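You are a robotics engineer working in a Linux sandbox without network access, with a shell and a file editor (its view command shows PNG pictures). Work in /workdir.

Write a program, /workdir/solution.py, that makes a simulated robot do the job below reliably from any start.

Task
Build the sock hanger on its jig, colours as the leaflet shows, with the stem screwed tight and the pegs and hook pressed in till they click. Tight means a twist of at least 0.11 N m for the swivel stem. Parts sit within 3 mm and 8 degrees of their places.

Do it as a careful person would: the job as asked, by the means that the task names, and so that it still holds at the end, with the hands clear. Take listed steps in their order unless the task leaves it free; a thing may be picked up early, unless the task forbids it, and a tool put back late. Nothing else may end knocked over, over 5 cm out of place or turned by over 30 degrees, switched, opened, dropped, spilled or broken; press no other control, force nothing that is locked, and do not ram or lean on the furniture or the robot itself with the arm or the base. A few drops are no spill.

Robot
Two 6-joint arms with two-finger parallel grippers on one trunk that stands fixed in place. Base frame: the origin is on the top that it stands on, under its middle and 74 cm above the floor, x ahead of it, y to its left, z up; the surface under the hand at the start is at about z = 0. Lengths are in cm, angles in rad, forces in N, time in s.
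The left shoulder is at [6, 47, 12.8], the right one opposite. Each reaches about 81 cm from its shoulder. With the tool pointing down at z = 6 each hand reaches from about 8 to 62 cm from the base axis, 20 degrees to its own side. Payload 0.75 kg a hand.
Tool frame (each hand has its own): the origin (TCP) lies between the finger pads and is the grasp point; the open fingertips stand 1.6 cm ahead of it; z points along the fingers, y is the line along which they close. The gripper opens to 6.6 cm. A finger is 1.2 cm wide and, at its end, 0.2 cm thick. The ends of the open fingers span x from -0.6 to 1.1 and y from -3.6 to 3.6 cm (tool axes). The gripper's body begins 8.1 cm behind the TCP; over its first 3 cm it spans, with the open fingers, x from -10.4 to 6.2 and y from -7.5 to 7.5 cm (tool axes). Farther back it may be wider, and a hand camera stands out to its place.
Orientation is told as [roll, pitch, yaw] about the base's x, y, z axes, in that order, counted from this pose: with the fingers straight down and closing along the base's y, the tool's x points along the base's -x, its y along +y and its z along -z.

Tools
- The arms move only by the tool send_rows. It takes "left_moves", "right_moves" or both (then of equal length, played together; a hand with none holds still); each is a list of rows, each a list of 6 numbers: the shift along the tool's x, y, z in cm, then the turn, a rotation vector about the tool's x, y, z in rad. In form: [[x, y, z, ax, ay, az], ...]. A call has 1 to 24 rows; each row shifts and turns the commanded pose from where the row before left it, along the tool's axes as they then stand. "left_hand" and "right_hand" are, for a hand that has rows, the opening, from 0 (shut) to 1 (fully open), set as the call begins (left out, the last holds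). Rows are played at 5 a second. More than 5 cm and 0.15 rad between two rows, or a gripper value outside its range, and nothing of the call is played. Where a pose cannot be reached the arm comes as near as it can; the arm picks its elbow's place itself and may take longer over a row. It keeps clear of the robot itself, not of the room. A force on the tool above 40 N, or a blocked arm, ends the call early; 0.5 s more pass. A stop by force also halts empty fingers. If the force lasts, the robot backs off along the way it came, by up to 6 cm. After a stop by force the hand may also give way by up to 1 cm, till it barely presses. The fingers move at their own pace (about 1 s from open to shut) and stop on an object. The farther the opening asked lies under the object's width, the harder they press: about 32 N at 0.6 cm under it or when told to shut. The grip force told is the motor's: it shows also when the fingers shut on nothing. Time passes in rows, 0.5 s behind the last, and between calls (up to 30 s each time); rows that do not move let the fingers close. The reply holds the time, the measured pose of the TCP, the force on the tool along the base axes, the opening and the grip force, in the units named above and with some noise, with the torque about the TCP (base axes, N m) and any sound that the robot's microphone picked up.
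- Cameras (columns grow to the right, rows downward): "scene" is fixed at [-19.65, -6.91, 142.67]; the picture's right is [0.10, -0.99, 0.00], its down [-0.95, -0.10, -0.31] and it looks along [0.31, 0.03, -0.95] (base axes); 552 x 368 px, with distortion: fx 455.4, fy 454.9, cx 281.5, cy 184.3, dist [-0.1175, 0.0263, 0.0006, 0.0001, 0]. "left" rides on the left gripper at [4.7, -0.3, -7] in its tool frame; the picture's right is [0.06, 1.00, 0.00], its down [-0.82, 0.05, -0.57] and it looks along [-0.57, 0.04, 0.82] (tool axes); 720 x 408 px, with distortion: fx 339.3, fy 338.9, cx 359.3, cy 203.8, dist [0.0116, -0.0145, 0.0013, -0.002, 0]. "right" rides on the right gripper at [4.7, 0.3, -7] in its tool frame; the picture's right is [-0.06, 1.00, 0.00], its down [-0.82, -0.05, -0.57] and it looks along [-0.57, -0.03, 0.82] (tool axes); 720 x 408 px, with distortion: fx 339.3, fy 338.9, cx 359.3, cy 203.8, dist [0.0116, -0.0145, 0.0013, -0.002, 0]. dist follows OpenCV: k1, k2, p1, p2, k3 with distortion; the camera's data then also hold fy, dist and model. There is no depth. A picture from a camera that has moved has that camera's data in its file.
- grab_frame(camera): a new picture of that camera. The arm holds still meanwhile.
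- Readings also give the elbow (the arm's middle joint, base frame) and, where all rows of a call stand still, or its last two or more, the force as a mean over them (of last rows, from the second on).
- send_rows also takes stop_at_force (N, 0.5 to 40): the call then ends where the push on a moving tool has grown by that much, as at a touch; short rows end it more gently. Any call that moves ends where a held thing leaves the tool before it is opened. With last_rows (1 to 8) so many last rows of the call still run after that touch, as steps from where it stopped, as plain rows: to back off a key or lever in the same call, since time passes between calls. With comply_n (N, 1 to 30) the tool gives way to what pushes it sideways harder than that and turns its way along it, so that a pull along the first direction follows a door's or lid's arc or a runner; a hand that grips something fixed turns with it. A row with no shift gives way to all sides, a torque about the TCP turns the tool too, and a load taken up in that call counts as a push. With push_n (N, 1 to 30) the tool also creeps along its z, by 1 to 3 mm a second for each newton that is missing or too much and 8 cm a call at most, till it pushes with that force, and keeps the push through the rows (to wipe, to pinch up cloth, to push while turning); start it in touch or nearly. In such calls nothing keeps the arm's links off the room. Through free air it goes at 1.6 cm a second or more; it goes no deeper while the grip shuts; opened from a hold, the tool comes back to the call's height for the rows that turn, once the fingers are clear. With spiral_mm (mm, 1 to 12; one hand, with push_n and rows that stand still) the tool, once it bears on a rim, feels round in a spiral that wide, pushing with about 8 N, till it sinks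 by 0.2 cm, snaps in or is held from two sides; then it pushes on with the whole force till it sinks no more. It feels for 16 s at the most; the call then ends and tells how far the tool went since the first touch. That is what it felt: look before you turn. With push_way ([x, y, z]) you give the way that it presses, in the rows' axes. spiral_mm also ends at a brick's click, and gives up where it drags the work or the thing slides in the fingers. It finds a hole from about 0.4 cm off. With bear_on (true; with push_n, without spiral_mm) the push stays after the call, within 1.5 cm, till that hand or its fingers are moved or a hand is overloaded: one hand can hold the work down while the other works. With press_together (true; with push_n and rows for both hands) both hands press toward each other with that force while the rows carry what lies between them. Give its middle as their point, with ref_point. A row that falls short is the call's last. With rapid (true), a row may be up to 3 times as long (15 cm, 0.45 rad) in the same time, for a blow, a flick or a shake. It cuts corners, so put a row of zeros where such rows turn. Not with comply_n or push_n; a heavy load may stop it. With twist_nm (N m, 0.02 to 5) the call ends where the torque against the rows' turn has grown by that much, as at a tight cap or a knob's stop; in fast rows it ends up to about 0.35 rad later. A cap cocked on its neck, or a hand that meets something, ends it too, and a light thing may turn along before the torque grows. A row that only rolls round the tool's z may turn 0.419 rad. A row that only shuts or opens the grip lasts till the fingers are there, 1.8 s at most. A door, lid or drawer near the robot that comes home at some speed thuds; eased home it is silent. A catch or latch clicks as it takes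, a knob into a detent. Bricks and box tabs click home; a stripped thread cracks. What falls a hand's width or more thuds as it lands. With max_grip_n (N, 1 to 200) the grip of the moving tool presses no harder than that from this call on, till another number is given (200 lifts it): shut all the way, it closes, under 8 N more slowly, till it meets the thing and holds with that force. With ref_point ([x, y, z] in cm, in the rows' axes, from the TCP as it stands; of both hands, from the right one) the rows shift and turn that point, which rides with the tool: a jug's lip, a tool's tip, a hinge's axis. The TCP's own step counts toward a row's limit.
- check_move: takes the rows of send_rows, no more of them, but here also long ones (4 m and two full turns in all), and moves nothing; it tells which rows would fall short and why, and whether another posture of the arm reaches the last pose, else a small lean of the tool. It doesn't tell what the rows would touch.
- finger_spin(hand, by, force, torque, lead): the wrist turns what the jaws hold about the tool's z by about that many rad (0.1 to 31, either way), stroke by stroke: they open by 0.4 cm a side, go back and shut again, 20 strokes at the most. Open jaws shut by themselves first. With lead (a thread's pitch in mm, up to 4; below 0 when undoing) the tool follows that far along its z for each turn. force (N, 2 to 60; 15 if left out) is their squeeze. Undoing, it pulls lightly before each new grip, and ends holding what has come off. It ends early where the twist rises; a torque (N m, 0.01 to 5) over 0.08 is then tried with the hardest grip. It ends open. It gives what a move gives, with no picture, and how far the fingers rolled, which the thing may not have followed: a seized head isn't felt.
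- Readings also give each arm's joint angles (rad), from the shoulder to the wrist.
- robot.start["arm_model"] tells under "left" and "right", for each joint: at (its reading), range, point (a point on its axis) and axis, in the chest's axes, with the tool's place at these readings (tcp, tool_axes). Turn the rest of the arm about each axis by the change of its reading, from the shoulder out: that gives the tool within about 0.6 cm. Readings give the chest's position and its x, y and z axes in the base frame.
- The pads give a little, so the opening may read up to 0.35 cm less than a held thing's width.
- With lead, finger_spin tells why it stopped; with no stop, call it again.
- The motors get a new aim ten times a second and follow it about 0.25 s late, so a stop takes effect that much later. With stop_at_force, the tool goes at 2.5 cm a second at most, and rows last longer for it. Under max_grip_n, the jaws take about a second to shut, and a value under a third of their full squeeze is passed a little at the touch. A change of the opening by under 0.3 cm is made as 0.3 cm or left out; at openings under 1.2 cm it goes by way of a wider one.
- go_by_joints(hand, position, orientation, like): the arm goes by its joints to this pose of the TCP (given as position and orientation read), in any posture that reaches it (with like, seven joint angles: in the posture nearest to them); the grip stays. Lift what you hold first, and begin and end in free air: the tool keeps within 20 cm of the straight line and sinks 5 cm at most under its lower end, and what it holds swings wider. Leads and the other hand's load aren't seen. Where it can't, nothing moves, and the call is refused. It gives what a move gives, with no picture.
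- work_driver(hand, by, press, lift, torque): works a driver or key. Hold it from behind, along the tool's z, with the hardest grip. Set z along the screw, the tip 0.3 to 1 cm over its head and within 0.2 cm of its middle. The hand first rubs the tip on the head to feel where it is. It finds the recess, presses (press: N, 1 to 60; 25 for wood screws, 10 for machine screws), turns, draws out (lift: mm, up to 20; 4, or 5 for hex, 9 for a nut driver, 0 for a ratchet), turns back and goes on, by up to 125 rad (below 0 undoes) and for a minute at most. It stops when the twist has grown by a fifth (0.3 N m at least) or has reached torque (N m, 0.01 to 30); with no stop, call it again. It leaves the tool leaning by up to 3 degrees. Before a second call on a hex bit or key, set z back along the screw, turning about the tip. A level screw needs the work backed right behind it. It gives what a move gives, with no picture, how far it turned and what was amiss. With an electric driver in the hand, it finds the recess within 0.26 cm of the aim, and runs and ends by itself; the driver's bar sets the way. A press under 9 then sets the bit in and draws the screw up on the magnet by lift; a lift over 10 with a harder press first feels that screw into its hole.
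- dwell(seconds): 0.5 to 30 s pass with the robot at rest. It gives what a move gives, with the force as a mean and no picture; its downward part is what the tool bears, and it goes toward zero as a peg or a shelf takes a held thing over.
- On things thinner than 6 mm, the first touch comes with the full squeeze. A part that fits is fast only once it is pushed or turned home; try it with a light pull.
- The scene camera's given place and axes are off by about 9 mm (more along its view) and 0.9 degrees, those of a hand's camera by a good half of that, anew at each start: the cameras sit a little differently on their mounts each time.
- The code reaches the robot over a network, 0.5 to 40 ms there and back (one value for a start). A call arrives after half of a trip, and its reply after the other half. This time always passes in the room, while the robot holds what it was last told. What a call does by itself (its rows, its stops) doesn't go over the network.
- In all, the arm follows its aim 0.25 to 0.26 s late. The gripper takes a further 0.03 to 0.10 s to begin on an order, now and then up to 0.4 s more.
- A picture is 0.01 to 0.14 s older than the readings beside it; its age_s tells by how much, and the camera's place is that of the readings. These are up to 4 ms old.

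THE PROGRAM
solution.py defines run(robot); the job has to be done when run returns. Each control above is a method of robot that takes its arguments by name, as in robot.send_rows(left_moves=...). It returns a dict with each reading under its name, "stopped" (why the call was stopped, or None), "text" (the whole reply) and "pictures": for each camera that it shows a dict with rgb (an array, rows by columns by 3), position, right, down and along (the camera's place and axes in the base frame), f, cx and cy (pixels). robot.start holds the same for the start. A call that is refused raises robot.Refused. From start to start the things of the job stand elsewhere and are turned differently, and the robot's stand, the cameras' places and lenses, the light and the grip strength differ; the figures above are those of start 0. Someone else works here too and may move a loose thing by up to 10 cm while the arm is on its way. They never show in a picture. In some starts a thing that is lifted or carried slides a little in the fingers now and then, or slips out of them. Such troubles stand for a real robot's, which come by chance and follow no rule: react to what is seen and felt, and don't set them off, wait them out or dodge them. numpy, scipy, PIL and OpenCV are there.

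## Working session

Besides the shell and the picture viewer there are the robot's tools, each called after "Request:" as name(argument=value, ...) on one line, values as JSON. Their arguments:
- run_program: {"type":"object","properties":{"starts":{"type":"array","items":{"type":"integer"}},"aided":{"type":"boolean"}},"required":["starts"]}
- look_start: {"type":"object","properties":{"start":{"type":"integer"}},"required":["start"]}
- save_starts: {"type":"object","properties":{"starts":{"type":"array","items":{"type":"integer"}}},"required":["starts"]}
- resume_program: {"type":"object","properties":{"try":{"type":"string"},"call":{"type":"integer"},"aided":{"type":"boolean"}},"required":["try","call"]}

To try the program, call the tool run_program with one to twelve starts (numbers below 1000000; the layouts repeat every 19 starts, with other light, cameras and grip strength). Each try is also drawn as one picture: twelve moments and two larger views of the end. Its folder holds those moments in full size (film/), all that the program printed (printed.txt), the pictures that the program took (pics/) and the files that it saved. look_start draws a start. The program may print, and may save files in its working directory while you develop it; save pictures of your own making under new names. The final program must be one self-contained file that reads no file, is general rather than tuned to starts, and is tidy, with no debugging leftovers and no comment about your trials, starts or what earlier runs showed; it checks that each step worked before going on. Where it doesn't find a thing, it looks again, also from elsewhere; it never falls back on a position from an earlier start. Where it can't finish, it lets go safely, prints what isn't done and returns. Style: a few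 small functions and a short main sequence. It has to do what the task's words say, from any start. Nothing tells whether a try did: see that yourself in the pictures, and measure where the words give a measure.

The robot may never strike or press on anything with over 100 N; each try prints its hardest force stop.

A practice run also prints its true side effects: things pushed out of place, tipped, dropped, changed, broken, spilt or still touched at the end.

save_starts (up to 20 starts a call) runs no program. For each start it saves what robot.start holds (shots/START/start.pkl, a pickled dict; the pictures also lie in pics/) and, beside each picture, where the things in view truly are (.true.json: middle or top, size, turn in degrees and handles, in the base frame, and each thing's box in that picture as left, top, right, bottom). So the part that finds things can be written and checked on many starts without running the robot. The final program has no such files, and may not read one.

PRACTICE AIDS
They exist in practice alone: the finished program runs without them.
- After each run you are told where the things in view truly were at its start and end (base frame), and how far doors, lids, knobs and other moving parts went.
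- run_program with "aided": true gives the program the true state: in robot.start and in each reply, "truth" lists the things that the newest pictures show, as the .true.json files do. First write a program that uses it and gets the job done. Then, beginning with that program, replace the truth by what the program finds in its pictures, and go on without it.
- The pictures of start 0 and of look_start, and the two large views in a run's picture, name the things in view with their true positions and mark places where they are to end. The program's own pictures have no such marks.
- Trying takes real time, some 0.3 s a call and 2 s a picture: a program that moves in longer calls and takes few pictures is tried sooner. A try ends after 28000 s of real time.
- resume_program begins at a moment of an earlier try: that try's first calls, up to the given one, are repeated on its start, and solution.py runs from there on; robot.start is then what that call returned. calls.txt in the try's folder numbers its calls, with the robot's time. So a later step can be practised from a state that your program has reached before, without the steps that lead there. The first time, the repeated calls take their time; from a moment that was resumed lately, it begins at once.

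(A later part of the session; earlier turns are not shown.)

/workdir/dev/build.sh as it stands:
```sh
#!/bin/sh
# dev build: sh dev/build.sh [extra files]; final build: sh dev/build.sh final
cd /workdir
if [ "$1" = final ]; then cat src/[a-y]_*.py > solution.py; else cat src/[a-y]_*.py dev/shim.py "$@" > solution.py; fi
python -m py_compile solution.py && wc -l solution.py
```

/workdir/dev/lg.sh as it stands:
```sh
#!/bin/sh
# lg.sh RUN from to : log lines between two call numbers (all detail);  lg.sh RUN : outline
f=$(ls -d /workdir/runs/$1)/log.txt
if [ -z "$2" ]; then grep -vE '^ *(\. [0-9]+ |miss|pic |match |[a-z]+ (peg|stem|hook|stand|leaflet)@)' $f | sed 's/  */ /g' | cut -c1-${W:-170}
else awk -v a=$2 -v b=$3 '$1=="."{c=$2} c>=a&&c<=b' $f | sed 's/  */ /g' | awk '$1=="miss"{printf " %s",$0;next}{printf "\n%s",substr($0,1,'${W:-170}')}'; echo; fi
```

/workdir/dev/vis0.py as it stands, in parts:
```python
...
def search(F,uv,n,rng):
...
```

```bash
cd /workdir; cat > dev/t_force.py <<'E'
import re,sys,glob,numpy as np
R=[]
for f in sorted(sum([glob.glob(f'/workdir/runs/{p}/log.txt') for p in sys.argv[1:]],[])):
    ctx=''
    for l in open(f):
        s=l.strip()
        if s.startswith('>') and s.split()[1] not in('watch','check','plan_lift'): ctx=s.split()[1]
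        m=re.search(r'^\. (\d+) .* F \[(.*?)\]',s)
        if m: F=np.array(m[2].split(','),float);R.append((np.linalg.norm(F).round(1),ctx,f.split('/')[-2],m[1],F.tolist()))
R.sort(reverse=True)
for c in sorted({r[1] for r in R}): print(c,[(r[0].item(),r[2][4:],r[3]) for r in R if r[1]==c][:4])
E
python dev/t_force.py '05[48]_start*' '065_start*'; python dev/t_force.py 065_start120; sh dev/lg.sh 065_start130 1 2000 | grep -B14 -A8 "!! fetch" | cut -c1-190
```

```text
calibrate [(10.6, 'start125', '14'), (10.6, 'start112', '38'), (10.5, 'start108', '23'), (10.4, 'start109', '42')]
clear_hands [(9.4, 'start96', '852'), (5.5, 'start112', '671'), (5.4, 'start115', '283'), (5.1, 'start107', '1323')]
come_near [(15.6, 'start98', '164'), (15.0, 'start107', '710'), (15.0, 'start105', '216'), (14.8, 'start107', '723')]
find_things [(11.0, 'start130', '372'), (10.7, 'start130', '671'), (10.6, 'start111', '593'), (10.3, 'start130', '131')]
inspect [(7.9, 'start103', '995'), (6.7, 'start107', '621'), (6.3, 'start108', '804'), (6.1, 'start107', '624')]
lay_down [(9.3, 'start107', '1163'), (8.7, 'start98', '328'), (8.6, 'start107', '239'), (8.5, 'start130', '696')]
leave [(8.2, 'start115', '650'), (8.1, 'start128', '518'), (8.1, 'start108', '410'), (7.9, 'start99', '740')]
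plan_pick [(11.0, 'start114', '702'), (10.5, 'start109', '524'), (10.5, 'start103', '454'), (10.3, 'start95', '783')]
press [(34.8, 'start107', '614'), (33.6, 'start112', '1039'), (30.8, 'start107', '599'), (30.6, 'start107', '613')]
press_hook [(8.4, 'start118', '1028'), (8.1, 'start118', '1034'), (7.7, 'start125', '1060'), (7.5, 'start118', '1037')]
press_peg [(10.9, 'start114', '151'), (10.4, 'start112', '255'), (10.4, 'start101', '450'), (10.3, 'start108', '310')]
push [(20.0, 'start125', '423'), (17.2, 'start118', '863'), (15.9, 'start125', '422'), (15.7, 'start102', '614')]
read_leaflet [(7.8, 'start116', '99'), (7.4, 'start117', '99'), (7.4, 'start108', '98'), (7.4, 'start98', '98')]
stand_up [(9.3, 'start107', '674'), (7.8, 'start95', '410'), (7.7, 'start107', '676'), (7.7, 'start107', '675')]
stroke [(9.9, 'start102', '730'), (9.7, 'start101', '751'), (9.5, 'start114', '841'), (9.3, 'start114', '866')]
survey [(10.0, 'start113', '95'), (9.6, 'start99', '97'), (9.0, 'start103', '97'), (8.9, 'start110', '96')]
take [(16.6, 'start105', '373'), (16.5, 'start105', '372'), (16.3, 'start105', '371'), (13.5, 'start128', '540')]
tighten_stem [(10.4, 'start120', '705'), (10.3, 'start114', '832'), (10.2, 'start120', '706'), (10.1, 'start96', '939')]
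calibrate [(9.2, 'start120', '28'), (9.0, 'start120', '16'), (7.6, 'start120', '36'), (7.6, 'start120', '14')]
clear_hands [(4.6, 'start120', '796')]
come_near [(14.4, 'start120', '502'), (11.9, 'start120', '501'), (11.9, 'start120', '125'), (11.8, 'start120', '126')]
inspect [(4.4, 'start120', '750'), (2.0, 'start120', '751'), (1.2, 'start120', '748')]
lay_down [(6.8, 'start120', '631'), (6.2, 'start120', '473'), (6.0, 'start120', '633'), (4.1, 'start120', '526')]
leave [(6.6, 'start120', '128'), (6.4, 'start120', '448'), (4.5, 'start120', '213'), (4.0, 'start120', '701')]
plan_pick [(7.0, 'start120', '638'), (6.1, 'start120', '636'), (6.0, 'start120', '622'), (5.8, 'start120', '239')]
press [(20.3, 'start120', '312'), (18.2, 'start120', '791'), (17.8, 'start120', '141'), (17.2, 'start120', '140')]
press_hook [(6.0, 'start120', '781'), (3.4, 'start120', '786'), (2.5, 'start120', '780'), (2.4, 'start120', '785')]
press_peg [(9.4, 'start120', '131'), (9.2, 'start120', '132'), (8.9, 'start120', '267'), (8.8, 'start120', '451')]
push [(5.6, 'start120', '573'), (4.2, 'start120', '572'), (3.8, 'start120', '571'), (2.5, 'start120', '569')]
read_leaflet [(5.2, 'start120', '99')]
stroke [(8.8, 'start120', '747'), (7.4, 'start120', '730'), (7.3, 'start120', '735'), (7.1, 'start120', '726')]
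survey [(8.3, 'start120', '96'), (7.6, 'start120', '91'), (7.4, 'start120', '70'), (6.8, 'start120', '617')]
take [(9.1, 'start120', '390'), (6.5, 'start120', '109'), (5.8, 'start120', '469'), (5.7, 'start120', '283')]
tighten_stem [(10.4, 'start120', '705'), (10.2, 'start120', '706'), (9.5, 'start120', '708'), (4.4, 'start120', '703')]
 . 280 499.7 l 2 [24.13 44.48 2.07] F [-0.6, 0.2, 4.2] Tz 0.07 w 2.24 32.4 q [-0.26 0.81 0.58] 
 > plan_lift left call 280 ev 59
 < plan_lift Move(left room 0.80 score 0.77 w2.24 to [23.43 45.18 12.07] z[-0.02 0.17 -0.99] q[ 0.33 -0.25 2.62 -0.26 0.81 0.58] None) [-0.71 0.71 10. ] cpu 0.1
 . 281 501.6 l 5 [23.52 44.98 4.14] F [-0.1, -0.2, -2.8] Tz 0.0 w 2.24 32.8 q [-0.24 0.92 0.53]   miss [-0.12 0.01 0.07]
 . 282 503.3 l 6 [23.27 45.15 6.46] F [0.0, -0.1, -3.3] Tz 0.04 w 2.24 32.8 q [-0.23 1.02 0.5 ]   miss [-0.15 -0.04 -0.11]
 . 283 504.9 l 5 [23.29 45.14 12.17] F [-0.4, -0.8, -2.6] Tz 0.04 w 2.24 33.3 q [-0.21 1.27 0.45]   miss [-0.13 -0.04 0.1 ]
 > lay_down left call 283 ev 60
 . 284 508.1 l 12 [15.15 23.94 12.15] F [1.3, -3.1, 0.9] Tz 0.03 w 2.22 33.3 q [-0.04 1.07 1.17] 
 . 285 512.2 l 15 [15.18 24.1 3.93] F [0.0, -1.1, 1.6] Tz 0.03 w 2.22 32.7 q [-0.02 0.73 1.15]   miss [-0.01 0.02 0.18]
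 . 286 513.8 l 5 [15.05 23.99 2.31] F [-1.1, 0.0, 2.8] Tz 0.05 w 2.22 33.2 q [-0.01 0.67 1.13]   miss [-0.14 -0.09 0.06]
 . 287 514.9 l 2 [15.07 24. 2.19] F [-0.6, -2.2, 1.9] Tz 0.04 w 3.32 0.2 q [-0.01 0.66 1.13] 
 . 288 517.0 l 8 [15.08 24.22 12.06] F [-1.4, 0.1, -2.9] Tz 0.0 w 3.32 0.0 q [-0.02 1.08 1.14]   miss [-0.11 0.14 -0.19]
 > plan_pick [red peg@[14.86 23.91 1.41][-0.99 0.01 0.14]] call 288 ev 61
 < plan_pick [take Move(left room 0.80 score 0.80 w3.3 to [14.29 23.97 2.14] z[ 0.42 -0.08 -0.9 ] q[ 1.81 -0.37 2.43 -0.54 1.12 -1.14] red peg@[14.86 23.91 1.41][-0.99 0.
 !! fetch NoWay('no free way for the left arm')
!! mount NoWay('no free way for the left arm')
> clear_hands call 288 ev 62
 . 289 528.1 l 19 [32.83 42.98 34.32] F [0.8, -0.2, 2.9] Tz 0.04 w 3.32 0.0 q [-0. 1.7 0.01] 
 . 290 go_by_joints
 . 291 go_by_joints
> mount red peg(4.2,-4.2) call 291 ev 63
 > inspect red peg(4.2,-4.2) call 291 ev 64
 . 292 532.9 l 13 [35.36 7.77 14.2 ] F [-0.2, 0.0, 2.8] Tz 0.02 w 6.6 0.0 q [ 0.23 0.71 -0.32] 
```

```bash
cd /workdir; cat > solution.py <<'E'
def run(robot):
    print([l for l in robot.start["text"].split("\n") if l.startswith(("stop", "heard"))])
    print({k: v for k, v in robot.start.items() if k.endswith(("t_position", "wrist_force", "_width"))})
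E
python - <<'E'
L=[l.split() for l in open('/workdir/runs/059_start120/calls.txt')]
t=[float(l[1]) for l in L]
print(' '.join(('|%s|'%l[0] if 'grab' in l[-1] else '%.1f'%(t[i]-t[i-1])) for i,l in enumerate(L) if 520<i<640))
E
sh dev/lg.sh 065_start120 1 2000 | grep "> push\|> mount" | sed 's/ ev .*//; s/> mount//; s/call//' | tr '\n' ';'
```

```text
1.3 2.1 1.8 1.6 1.5 1.2 2.0 1.8 1.5 5.5 1.5 5.3 |534| 4.2 |536| 1.2 1.8 1.4 |540| 1.7 1.3 1.4 1.1 1.8 5.5 1.9 1.9 1.2 1.1 3.8 0.9 1.0 1.1 1.8 9.8 |557| 9.5 2.4 1.8 1.6 1.5 1.6 1.6 1.7 2.2 5.4 1.7 2.2 |570| 1.6 |572| 1.5 |574| 1.6 |576| 1.6 |578| 1.7 |580| 1.8 |582| 1.8 |584| 2.0 |586| 3.0 2.2 |589| 1.6 |591| 1.5 |593| 1.6 |595| 1.6 |597| 1.6 |599| 1.7 |601| 2.0 |603| 2.0 |605| 2.8 |607| 2.9 2.5 |610| 2.9 5.8 |613| 1.2 2.4 1.7 1.6 1.6 1.1 2.3 1.8 1.6 3.8 4.3 1.5 1.4 2.1 1.4 |629| 1.2 2.4 1.8 1.6 1.6 1.1 2.3 1.8 1.6 4.4 4.5
 red peg(4.2,4.2)  100; red peg(-4.2,4.2)  143; red peg(-4.2,-4.2)  184; red peg(4.2,-4.2)  222; white peg(11.5,0.0)  274; white peg(0.0,11.5)  314; white peg(-11.5,0.0)  349; white peg(-0.0,-11.5)  385; yellow peg(8.1,8.1)  419; yellow peg(-8.1,8.1)  461; yellow peg(-8.1,-8.1)  513; yellow peg(8.1,-8.1)  563; > push Move(right room 0.80 score 0.72 w5.25 to [ 29.46 -29.85 18.45] z[-0. -0. -1.] q[ 0.78 -0.15 1.89 -0.06 1.39 -2.59] wood stand@[ 31.08 -25.51 7.4 ][0. 0. 1.]) ; black stem(0.0,0.0)  672; blue hook(0.0,0.0)  752;
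```

Request:
resume_program(try="059_start120", call=520)

```text
start 120: the program ran to its end; ended at 975 s after 0 calls; force stops 1, the hardest at 40 N; side effects: none; picture: runs/066_start120/film.png
truly, at the start (base frame, cm): hanging peg middle [31.4, 31.9, 1.0], turned -11.0 degrees; hanging peg middle [39.7, -17.2, 0.9], turned 138.0 degrees; hanging peg middle [21.7, 40.5, 0.8], turned 151.0 degrees; hanging peg middle [14.8, -32.9, 0.8], turned -45.0 degrees; hanging peg middle [34.9, -16.1, 0.8], turned -137.0 degrees; hanging peg middle [18.6, 14.3, 0.8], turned -126.0 degrees; hanging peg middle [13.3, -19.8, 0.8], turned 49.0 degrees; hanging peg middle [20.7, 12.9, 0.8], turned 57.0 degrees; hanging peg middle [15.9, 30.3, 0.8], turned -106.0 degrees; hanging peg middle [21.2, -18.5, 1.0], turned -80.0 degrees; hanging peg middle [39.3, 35.3, 0.8], turned 3.0 degrees; hanging peg middle [47.2, -20.9, 0.8], turned 76.0 degrees; swivel stem middle [41.1, 25.3, 10.5], turned -81.0 degrees; swivel hook middle [39.3, -23.9, 12.1], turned -79.0 degrees; hanger ring middle [31.0, 0.0, 8.9], turned -90.0 degrees; peg stand middle [31.1, -25.5, 4.3], turned -79.0 degrees
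truly, at the end (base frame, cm): hanging peg middle [31.0, 11.5, 6.0], turned 170.0 degrees; hanging peg middle [31.1, -11.4, 6.0], turned 170.0 degrees; hanging peg middle [42.4, 0.1, 6.1], turned 77.0 degrees; hanging peg middle [19.5, 0.1, 6.0], turned -14.0 degrees; hanging peg middle [34.9, -16.1, 0.8], turned -137.0 degrees; hanging peg middle [22.9, 8.1, 6.0], turned 149.0 degrees; hanging peg middle [39.2, 8.2, 6.0], turned -96.0 degrees; hanging peg middle [13.6, 12.9, 0.8], turned 136.0 degrees; hanging peg middle [26.9, -4.2, 6.0], turned 113.0 degrees; hanging peg middle [35.3, 4.3, 6.0], turned -78.0 degrees; hanging peg middle [26.8, 4.3, 6.1], turned 80.0 degrees; hanging peg middle [35.3, -4.2, 6.0], turned -163.0 degrees; swivel stem middle [41.2, 25.3, 10.5], turned -81.0 degrees; swivel hook middle [39.3, -23.9, 12.1], turned -79.0 degrees; peg stand middle [33.0, 24.0, 4.3], turned -81.0 degrees; hanger ring middle [31.0, 0.0, 8.9], turned -90.0 degrees
['stops so far: 1, the hardest at 40 N']
{'left_position': [8.75, 18.21, 11.24], 'left_wrist_force': [-0.1, -0.1, 0.9], 'left_width': 3.31, 'right_position': [33.5, -42.77, 35.22], 'right_wrist_force': [-0.1, 0.4, 0.3], 'right_width': 6.61}
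```

```bash
cd /workdir; cat solution.py | head -5; python - <<'E'
L=[l.split() for l in open('/workdir/runs/059_start120/calls.txt')]
t=[float(l[1]) for l in L]
print(' '.join(('\n|%s|'%l[0] if 'grab' in l[-1] else '%.1f'%(t[i]-t[i-1])) for i,l in enumerate(L) if 98<i<522))
E
```

```text
def run(robot):
    print([l for l in robot.start["text"].split("\n") if l.startswith(("stop", "heard"))])
    print({k: v for k, v in robot.start.items() if k.endswith(("t_position", "wrist_force", "_width"))})
4.1 
|101| 1.4 2.4 1.9 1.5 1.6 1.2 2.9 1.9 1.5 5.4 0.8 5.7 
|114| 3.8 
|116| 1.0 1.4 1.3 
|120| 1.6 1.2 1.8 5.4 1.1 2.2 1.6 3.5 1.0 0.9 1.0 0.9 1.1 1.8 3.1 
|136| 1.6 
|138| 1.5 2.3 1.8 1.6 1.5 1.2 1.9 1.8 1.6 5.4 0.9 5.9 0.7 
|152| 4.0 
|154| 1.3 1.7 1.5 
|158| 1.5 1.6 1.3 1.2 1.7 5.6 0.7 4.8 1.5 1.2 3.7 1.0 0.9 1.1 1.8 5.4 4.0 
|176| 1.3 2.3 1.8 1.6 1.5 1.2 1.8 1.8 1.6 5.5 3.6 3.5 
|189| 3.8 1.4 
|192| 1.6 1.5 1.1 1.7 
|197| 1.6 1.2 1.8 5.6 1.4 1.7 1.5 3.5 0.9 1.0 1.1 1.8 5.5 
|211| 1.6 2.3 1.8 1.5 1.6 1.2 2.2 1.8 1.6 1.5 4.4 1.5 1.4 2.1 1.2 
|227| 1.2 2.5 1.4 1.8 1.6 1.2 1.8 1.1 2.2 1.8 1.6 5.6 1.3 3.5 
|242| 4.2 
|244| 1.3 1.8 1.1 1.7 
|249| 1.7 1.1 1.9 3.4 5.4 1.1 1.6 1.1 3.7 0.9 0.9 1.4 1.7 4.5 2.4 
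|265| 1.5 2.2 1.7 1.5 1.6 1.2 1.8 1.9 1.5 4.8 5.7 1.0 
|278| 3.8 
|280| 1.7 1.8 1.4 1.2 1.1 1.4 1.3 
|288| 1.9 1.4 1.2 1.8 5.2 2.3 1.7 3.5 1.0 0.9 1.0 0.9 1.4 1.7 5.7 1.3 4.8 
|306| 1.2 2.3 1.8 1.5 1.2 1.7 1.1 2.9 2.2 1.5 5.4 2.2 3.8 
|320| 3.8 
|322| 1.7 1.4 1.6 
|326| 1.7 1.1 1.8 3.6 4.8 1.6 1.2 3.5 1.0 0.9 1.1 1.8 3.4 5.0 
|341| 1.2 2.4 1.8 1.5 1.6 1.2 1.8 1.8 1.6 3.9 4.3 
|353| 3.9 
|355| 1.5 1.8 1.3 
|359| 1.5 1.2 1.8 3.8 3.8 2.0 1.2 1.1 3.8 0.9 1.0 1.1 1.8 5.4 3.8 
|375| 1.1 2.1 1.4 1.8 1.7 1.8 1.4 1.1 2.7 2.0 1.5 4.8 4.1 
|389| 4.2 
|391| 1.5 1.7 1.4 
|395| 1.5 1.5 1.4 1.3 1.4 1.1 1.8 3.8 4.4 1.7 1.2 1.1 3.6 0.9 1.0 1.1 1.8 5.5 4.3 
|415| 1.3 2.2 1.8 1.5 1.6 1.1 2.0 1.8 1.8 5.4 0.9 5.7 1.1 
|429| 3.8 
|431| 1.3 1.7 1.6 
|435| 1.8 1.1 2.0 5.4 0.7 2.0 1.7 3.3 1.0 0.9 1.0 1.1 1.8 3.0 
|450| 1.5 2.2 1.8 1.6 1.5 1.2 2.1 2.0 1.5 2.2 4.3 1.5 1.4 2.1 5.5 1.7 
|467| 1.3 2.2 1.8 1.6 1.6 1.1 2.0 1.8 1.6 5.2 3.9 
|479| 4.0 
|481| 1.6 1.9 1.5 
|485| 1.7 1.1 1.8 3.6 4.6 1.8 1.1 3.8 0.9 1.0 1.1 1.8 5.7 0.9 
|500| 1.4 2.2 1.8 1.6 1.2 1.1 1.9 1.3 1.0 1.0 2.6 1.8 1.6 3.6 4.4 1.5 1.4 2.1 5.6 2.0 
|521| 1.3
```

Request:
resume_program(try="059_start120", call=509)

```text
start 120: the program ran to its end; ended at 947 s after 0 calls; force stops 1, the hardest at 40 N; side effects: sh peg7 is still touched; picture: runs/067_start120/film.png
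truly, at the start (base frame, cm): hanging peg middle [31.4, 31.9, 1.0], turned -11.0 degrees; hanging peg middle [39.7, -17.2, 0.9], turned 138.0 degrees; hanging peg middle [21.7, 40.5, 0.8], turned 151.0 degrees; hanging peg middle [14.8, -32.9, 0.8], turned -45.0 degrees; hanging peg middle [34.9, -16.1, 0.8], turned -137.0 degrees; hanging peg middle [18.6, 14.3, 0.8], turned -126.0 degrees; hanging peg middle [13.3, -19.8, 0.8], turned 49.0 degrees; hanging peg middle [20.7, 12.9, 0.8], turned 57.0 degrees; hanging peg middle [15.9, 30.3, 0.8], turned -106.0 degrees; hanging peg middle [21.2, -18.5, 1.0], turned -80.0 degrees; hanging peg middle [39.3, 35.3, 0.8], turned 3.0 degrees; hanging peg middle [47.2, -20.9, 0.8], turned 76.0 degrees; swivel stem middle [41.1, 25.3, 10.5], turned -81.0 degrees; swivel hook middle [39.3, -23.9, 12.1], turned -79.0 degrees; hanger ring middle [31.0, 0.0, 8.9], turned -90.0 degrees; peg stand middle [31.1, -25.5, 4.3], turned -79.0 degrees
truly, at the end (base frame, cm): hanging peg middle [31.0, 11.5, 6.0], turned 170.0 degrees; hanging peg middle [31.1, -11.4, 6.0], turned 170.0 degrees; hanging peg middle [42.4, 0.1, 6.1], turned 77.0 degrees; hanging peg middle [19.5, 0.1, 6.0], turned -14.0 degrees; hanging peg middle [34.9, -16.1, 0.8], turned -137.0 degrees; hanging peg middle [22.9, 8.1, 6.0], turned 149.0 degrees; hanging peg middle [39.2, 8.2, 6.0], turned -96.0 degrees; hanging peg middle [26.9, -4.2, 6.0], turned 113.0 degrees; hanging peg middle [35.3, 4.3, 6.0], turned -78.0 degrees; hanging peg middle [26.8, 4.3, 6.1], turned 80.0 degrees; hanging peg middle [35.3, -4.2, 6.0], turned -163.0 degrees; swivel stem middle [41.2, 25.3, 10.5], turned -81.0 degrees; swivel hook middle [39.3, -23.9, 12.1], turned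 -79.0 degrees; peg stand middle [33.0, 24.0, 4.3], turned -81.0 degrees; hanger ring middle [31.0, 0.0, 8.9], turned -90.0 degrees; peg stand middle [31.1, -25.5, 4.3], turned -79.0 degrees
['stops so far: 1, the hardest at 40 N', 'stopped in row 2 (left hand): the force on the tool passed its limit at 40 N (the readings are from after the stop); the commanded pose is now the measured one']
{'left_position': [20.92, 14.09, 2.09], 'left_wrist_force': [-0.5, 1.1, -0.2], 'left_width': 0.8, 'right_position': [33.49, -42.75, 35.2], 'right_wrist_force': [0.4, 0.3, -0.1], 'right_width': 6.61}
```

```bash
cd /workdir; sh dev/lg.sh 065_start120 513 527 | cut -c1-210
```

```text
 . 513 954.9 l 6 [22.91 8.6 18.55] F [-0.4, -0.3, -3.3] Tz 0.04 w 0.87 0.2 q [0.01 1.53 1.99]   miss [-0.15 0.2 -0.02]
> mount yellow peg(-8.1,-8.1) call 513 ev 158
 > fetch peg yellow call 513 ev 159
 > plan_pick [yellow peg@[ 37.26 -13.69 1.25][0.72 0.68 0.13] yellow peg@[22.47 15.68 1.25][0.54 0.83 0.13]] call 513 ev 160
 < plan_pick [free Move(left room 0.80 score 0.55 w2.2 to [20.91 13.63 2.12] z[ 0.14 -0.1 -0.99] q[ 1.22 -0.05 2.01 -0.11 1.07 -0.83] yellow peg@[22.47 15.68 1.25][0.54 0
 . 514 960.6 l 24 [20.04 13.94 12.71] F [2.7, -3.4, 0.5] Tz 0.1 w 3.27 0.0 q [-0.1 1.1 -0.59] 
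 . 515 961.8 l 3 [19.69 14.56 12.14] F [1.2, -2.5, -0.5] Tz 0.05 w 3.27 0.1 q [-0.11 1.07 -0.82] 
 pic 87 left call 516 [20.98 19.21 18.74]
 > check view87 call 516 ev 161
 < check [0, 0, 2] cpu 0.2
 > plan_pick [yellow peg@[ 37.26 -13.69 1.25][0.72 0.68 0.13] yellow peg@[22.55 15.59 1.25][0.54 0.83 0.13]] call 516 ev 162
 < plan_pick [free Move(left room 0.80 score 0.66 w2.2 to [20.98 13.56 2.12] z[ 0.14 -0.1 -0.99] q[ 1.22 -0.04 2. -0.1 1.07 -0.83] yellow peg@[22.55 15.59 1.25][0.54 0.83
 . 517 963.8 l 2 [19.43 14.79 11.89] F [-0.4, 3.8, -1.9] Tz -0.04 w 2.17 0.1 q [-0.1 1.08 -0.84] 
 > take Move(left room 0.80 score 0.66 w2.2 to [20.98 13.56 2.12] z[ 0.14 -0.1 -0.99] q[ 1.22 -0.04 2. -0.1 1.07 -0.83] yellow peg@[22.55 15.59 1.25][0.54 0.83 0.13]) cal
 . 518 966.1 l 7 [20.25 14.13 8.64] F [-0.8, -0.1, 2.6] Tz -0.05 w 2.17 0.2 q [-0.11 0.96 -0.83]   miss [ 0.17 -0.09 0.12]
 . 519 967.9 l 6 [20.42 13.76 6.25] F [-0.7, 0.1, 1.4] Tz 0.02 w 2.17 0.0 q [-0.12 0.88 -0.83]   miss [-0. -0.21 0.19]
 . 520 969.5 l 5 [20.65 13.76 4.04] F [-0.4, -0.8, 0.8] Tz -0.01 w 2.17 0.0 q [-0.12 0.81 -0.82]   miss [-0.05 -0. -0.05]
 . 521 971.0 l 5 [20.9 13.55 2.12] F [0.1, -0.5, 1.5] Tz -0.01 w 2.17 0.1 q [-0.13 0.75 -0.82]   miss [-0.08 -0. -0. ]
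 . 522 972.2 l 2 [20.91 13.55 2.11] F [-0.8, -1.0, 4.5] Tz -0.06 w 1.41 29.1 q [-0.13 0.75 -0.81] 
 > plan_lift left call 522 ev 164
 < plan_lift Move(left room 0.80 score 0.68 w1.41 to [17.22 12.02 12.11] z[ 0.14 -0.1 -0.99] q[ 1.19 0.17 2.11 -0.13 0.75 -0.81] None) [-3.7 -1.53 10. ] cpu 0.1
 . 523 974.9 l 7 [18.37 12.68 3.93] F [0.4, 1.5, -3.6] Tz -0.02 w 0.84 29.1 q [-0.14 0.83 -0.72]   miss [ 0.05 0.2 -0.18]
 . 524 976.8 l 6 [17.15 12.07 6.41] F [0.3, -0.2, -2.4] Tz -0.09 w 0.84 28.8 q [-0.13 0.92 -0.7 ]   miss [-0.06 0.05 -0.21]
 . 525 978.3 l 5 [17.07 11.99 11.96] F [-0.7, -0.8, -2.4] Tz 0.01 w 0.84 28.8 q [-0.11 1.1 -0.74]   miss [-0.15 -0.03 -0.15]
 > lay_down left call 525 ev 165
 . 526 982.0 l 14 [13.94 13.25 12.38] F [0.9, -4.0, -0.1] Tz -0.06 w 0.84 28.8 q [0.09 1.18 0.55] 
 . 527 986.4 l 16 [14.1 13.13 3.8 ] F [0.9, -1.0, 2.1] Tz 0.03 w 0.84 29.4 q [0.09 0.9 0.54]   miss [ 0.21 -0.13 0.07]
```

```bash
cd /workdir; diff -r src tmp/src_064 && sh dev/build.sh final; cp solution.py tmp/final_v2.py; diff tmp/final_v1.py solution.py; md5sum solution.py; awk 'length>120' solution.py | wc -l
```

```text
1605 solution.py
1293c1293,1294
< DIPPED = {PEG: 14.2, STEM: 13.3, HOOK: 16.0}  # when in but not yet caught,
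---
> DIPPED = {PEG: 14.2, STEM: 13.1, HOOK: 15.8}  # when in but not yet caught,
> STUCK = {PEG: 14.8, STEM: 13.45, HOOK: 16.1}  # the least at which they may be stuck on their seats' rims,
1415c1416
<             if off_seat(bench, part, seat) < .6 and part.pose[Z, 3] < DIPPED[seat.kind] + .6:
---
>             if off_seat(bench, part, seat) < .6 and part.pose[Z, 3] < STUCK[seat.kind]:
9ab03edd3c86436fad13315bc6dcb01d  solution.py
0
```

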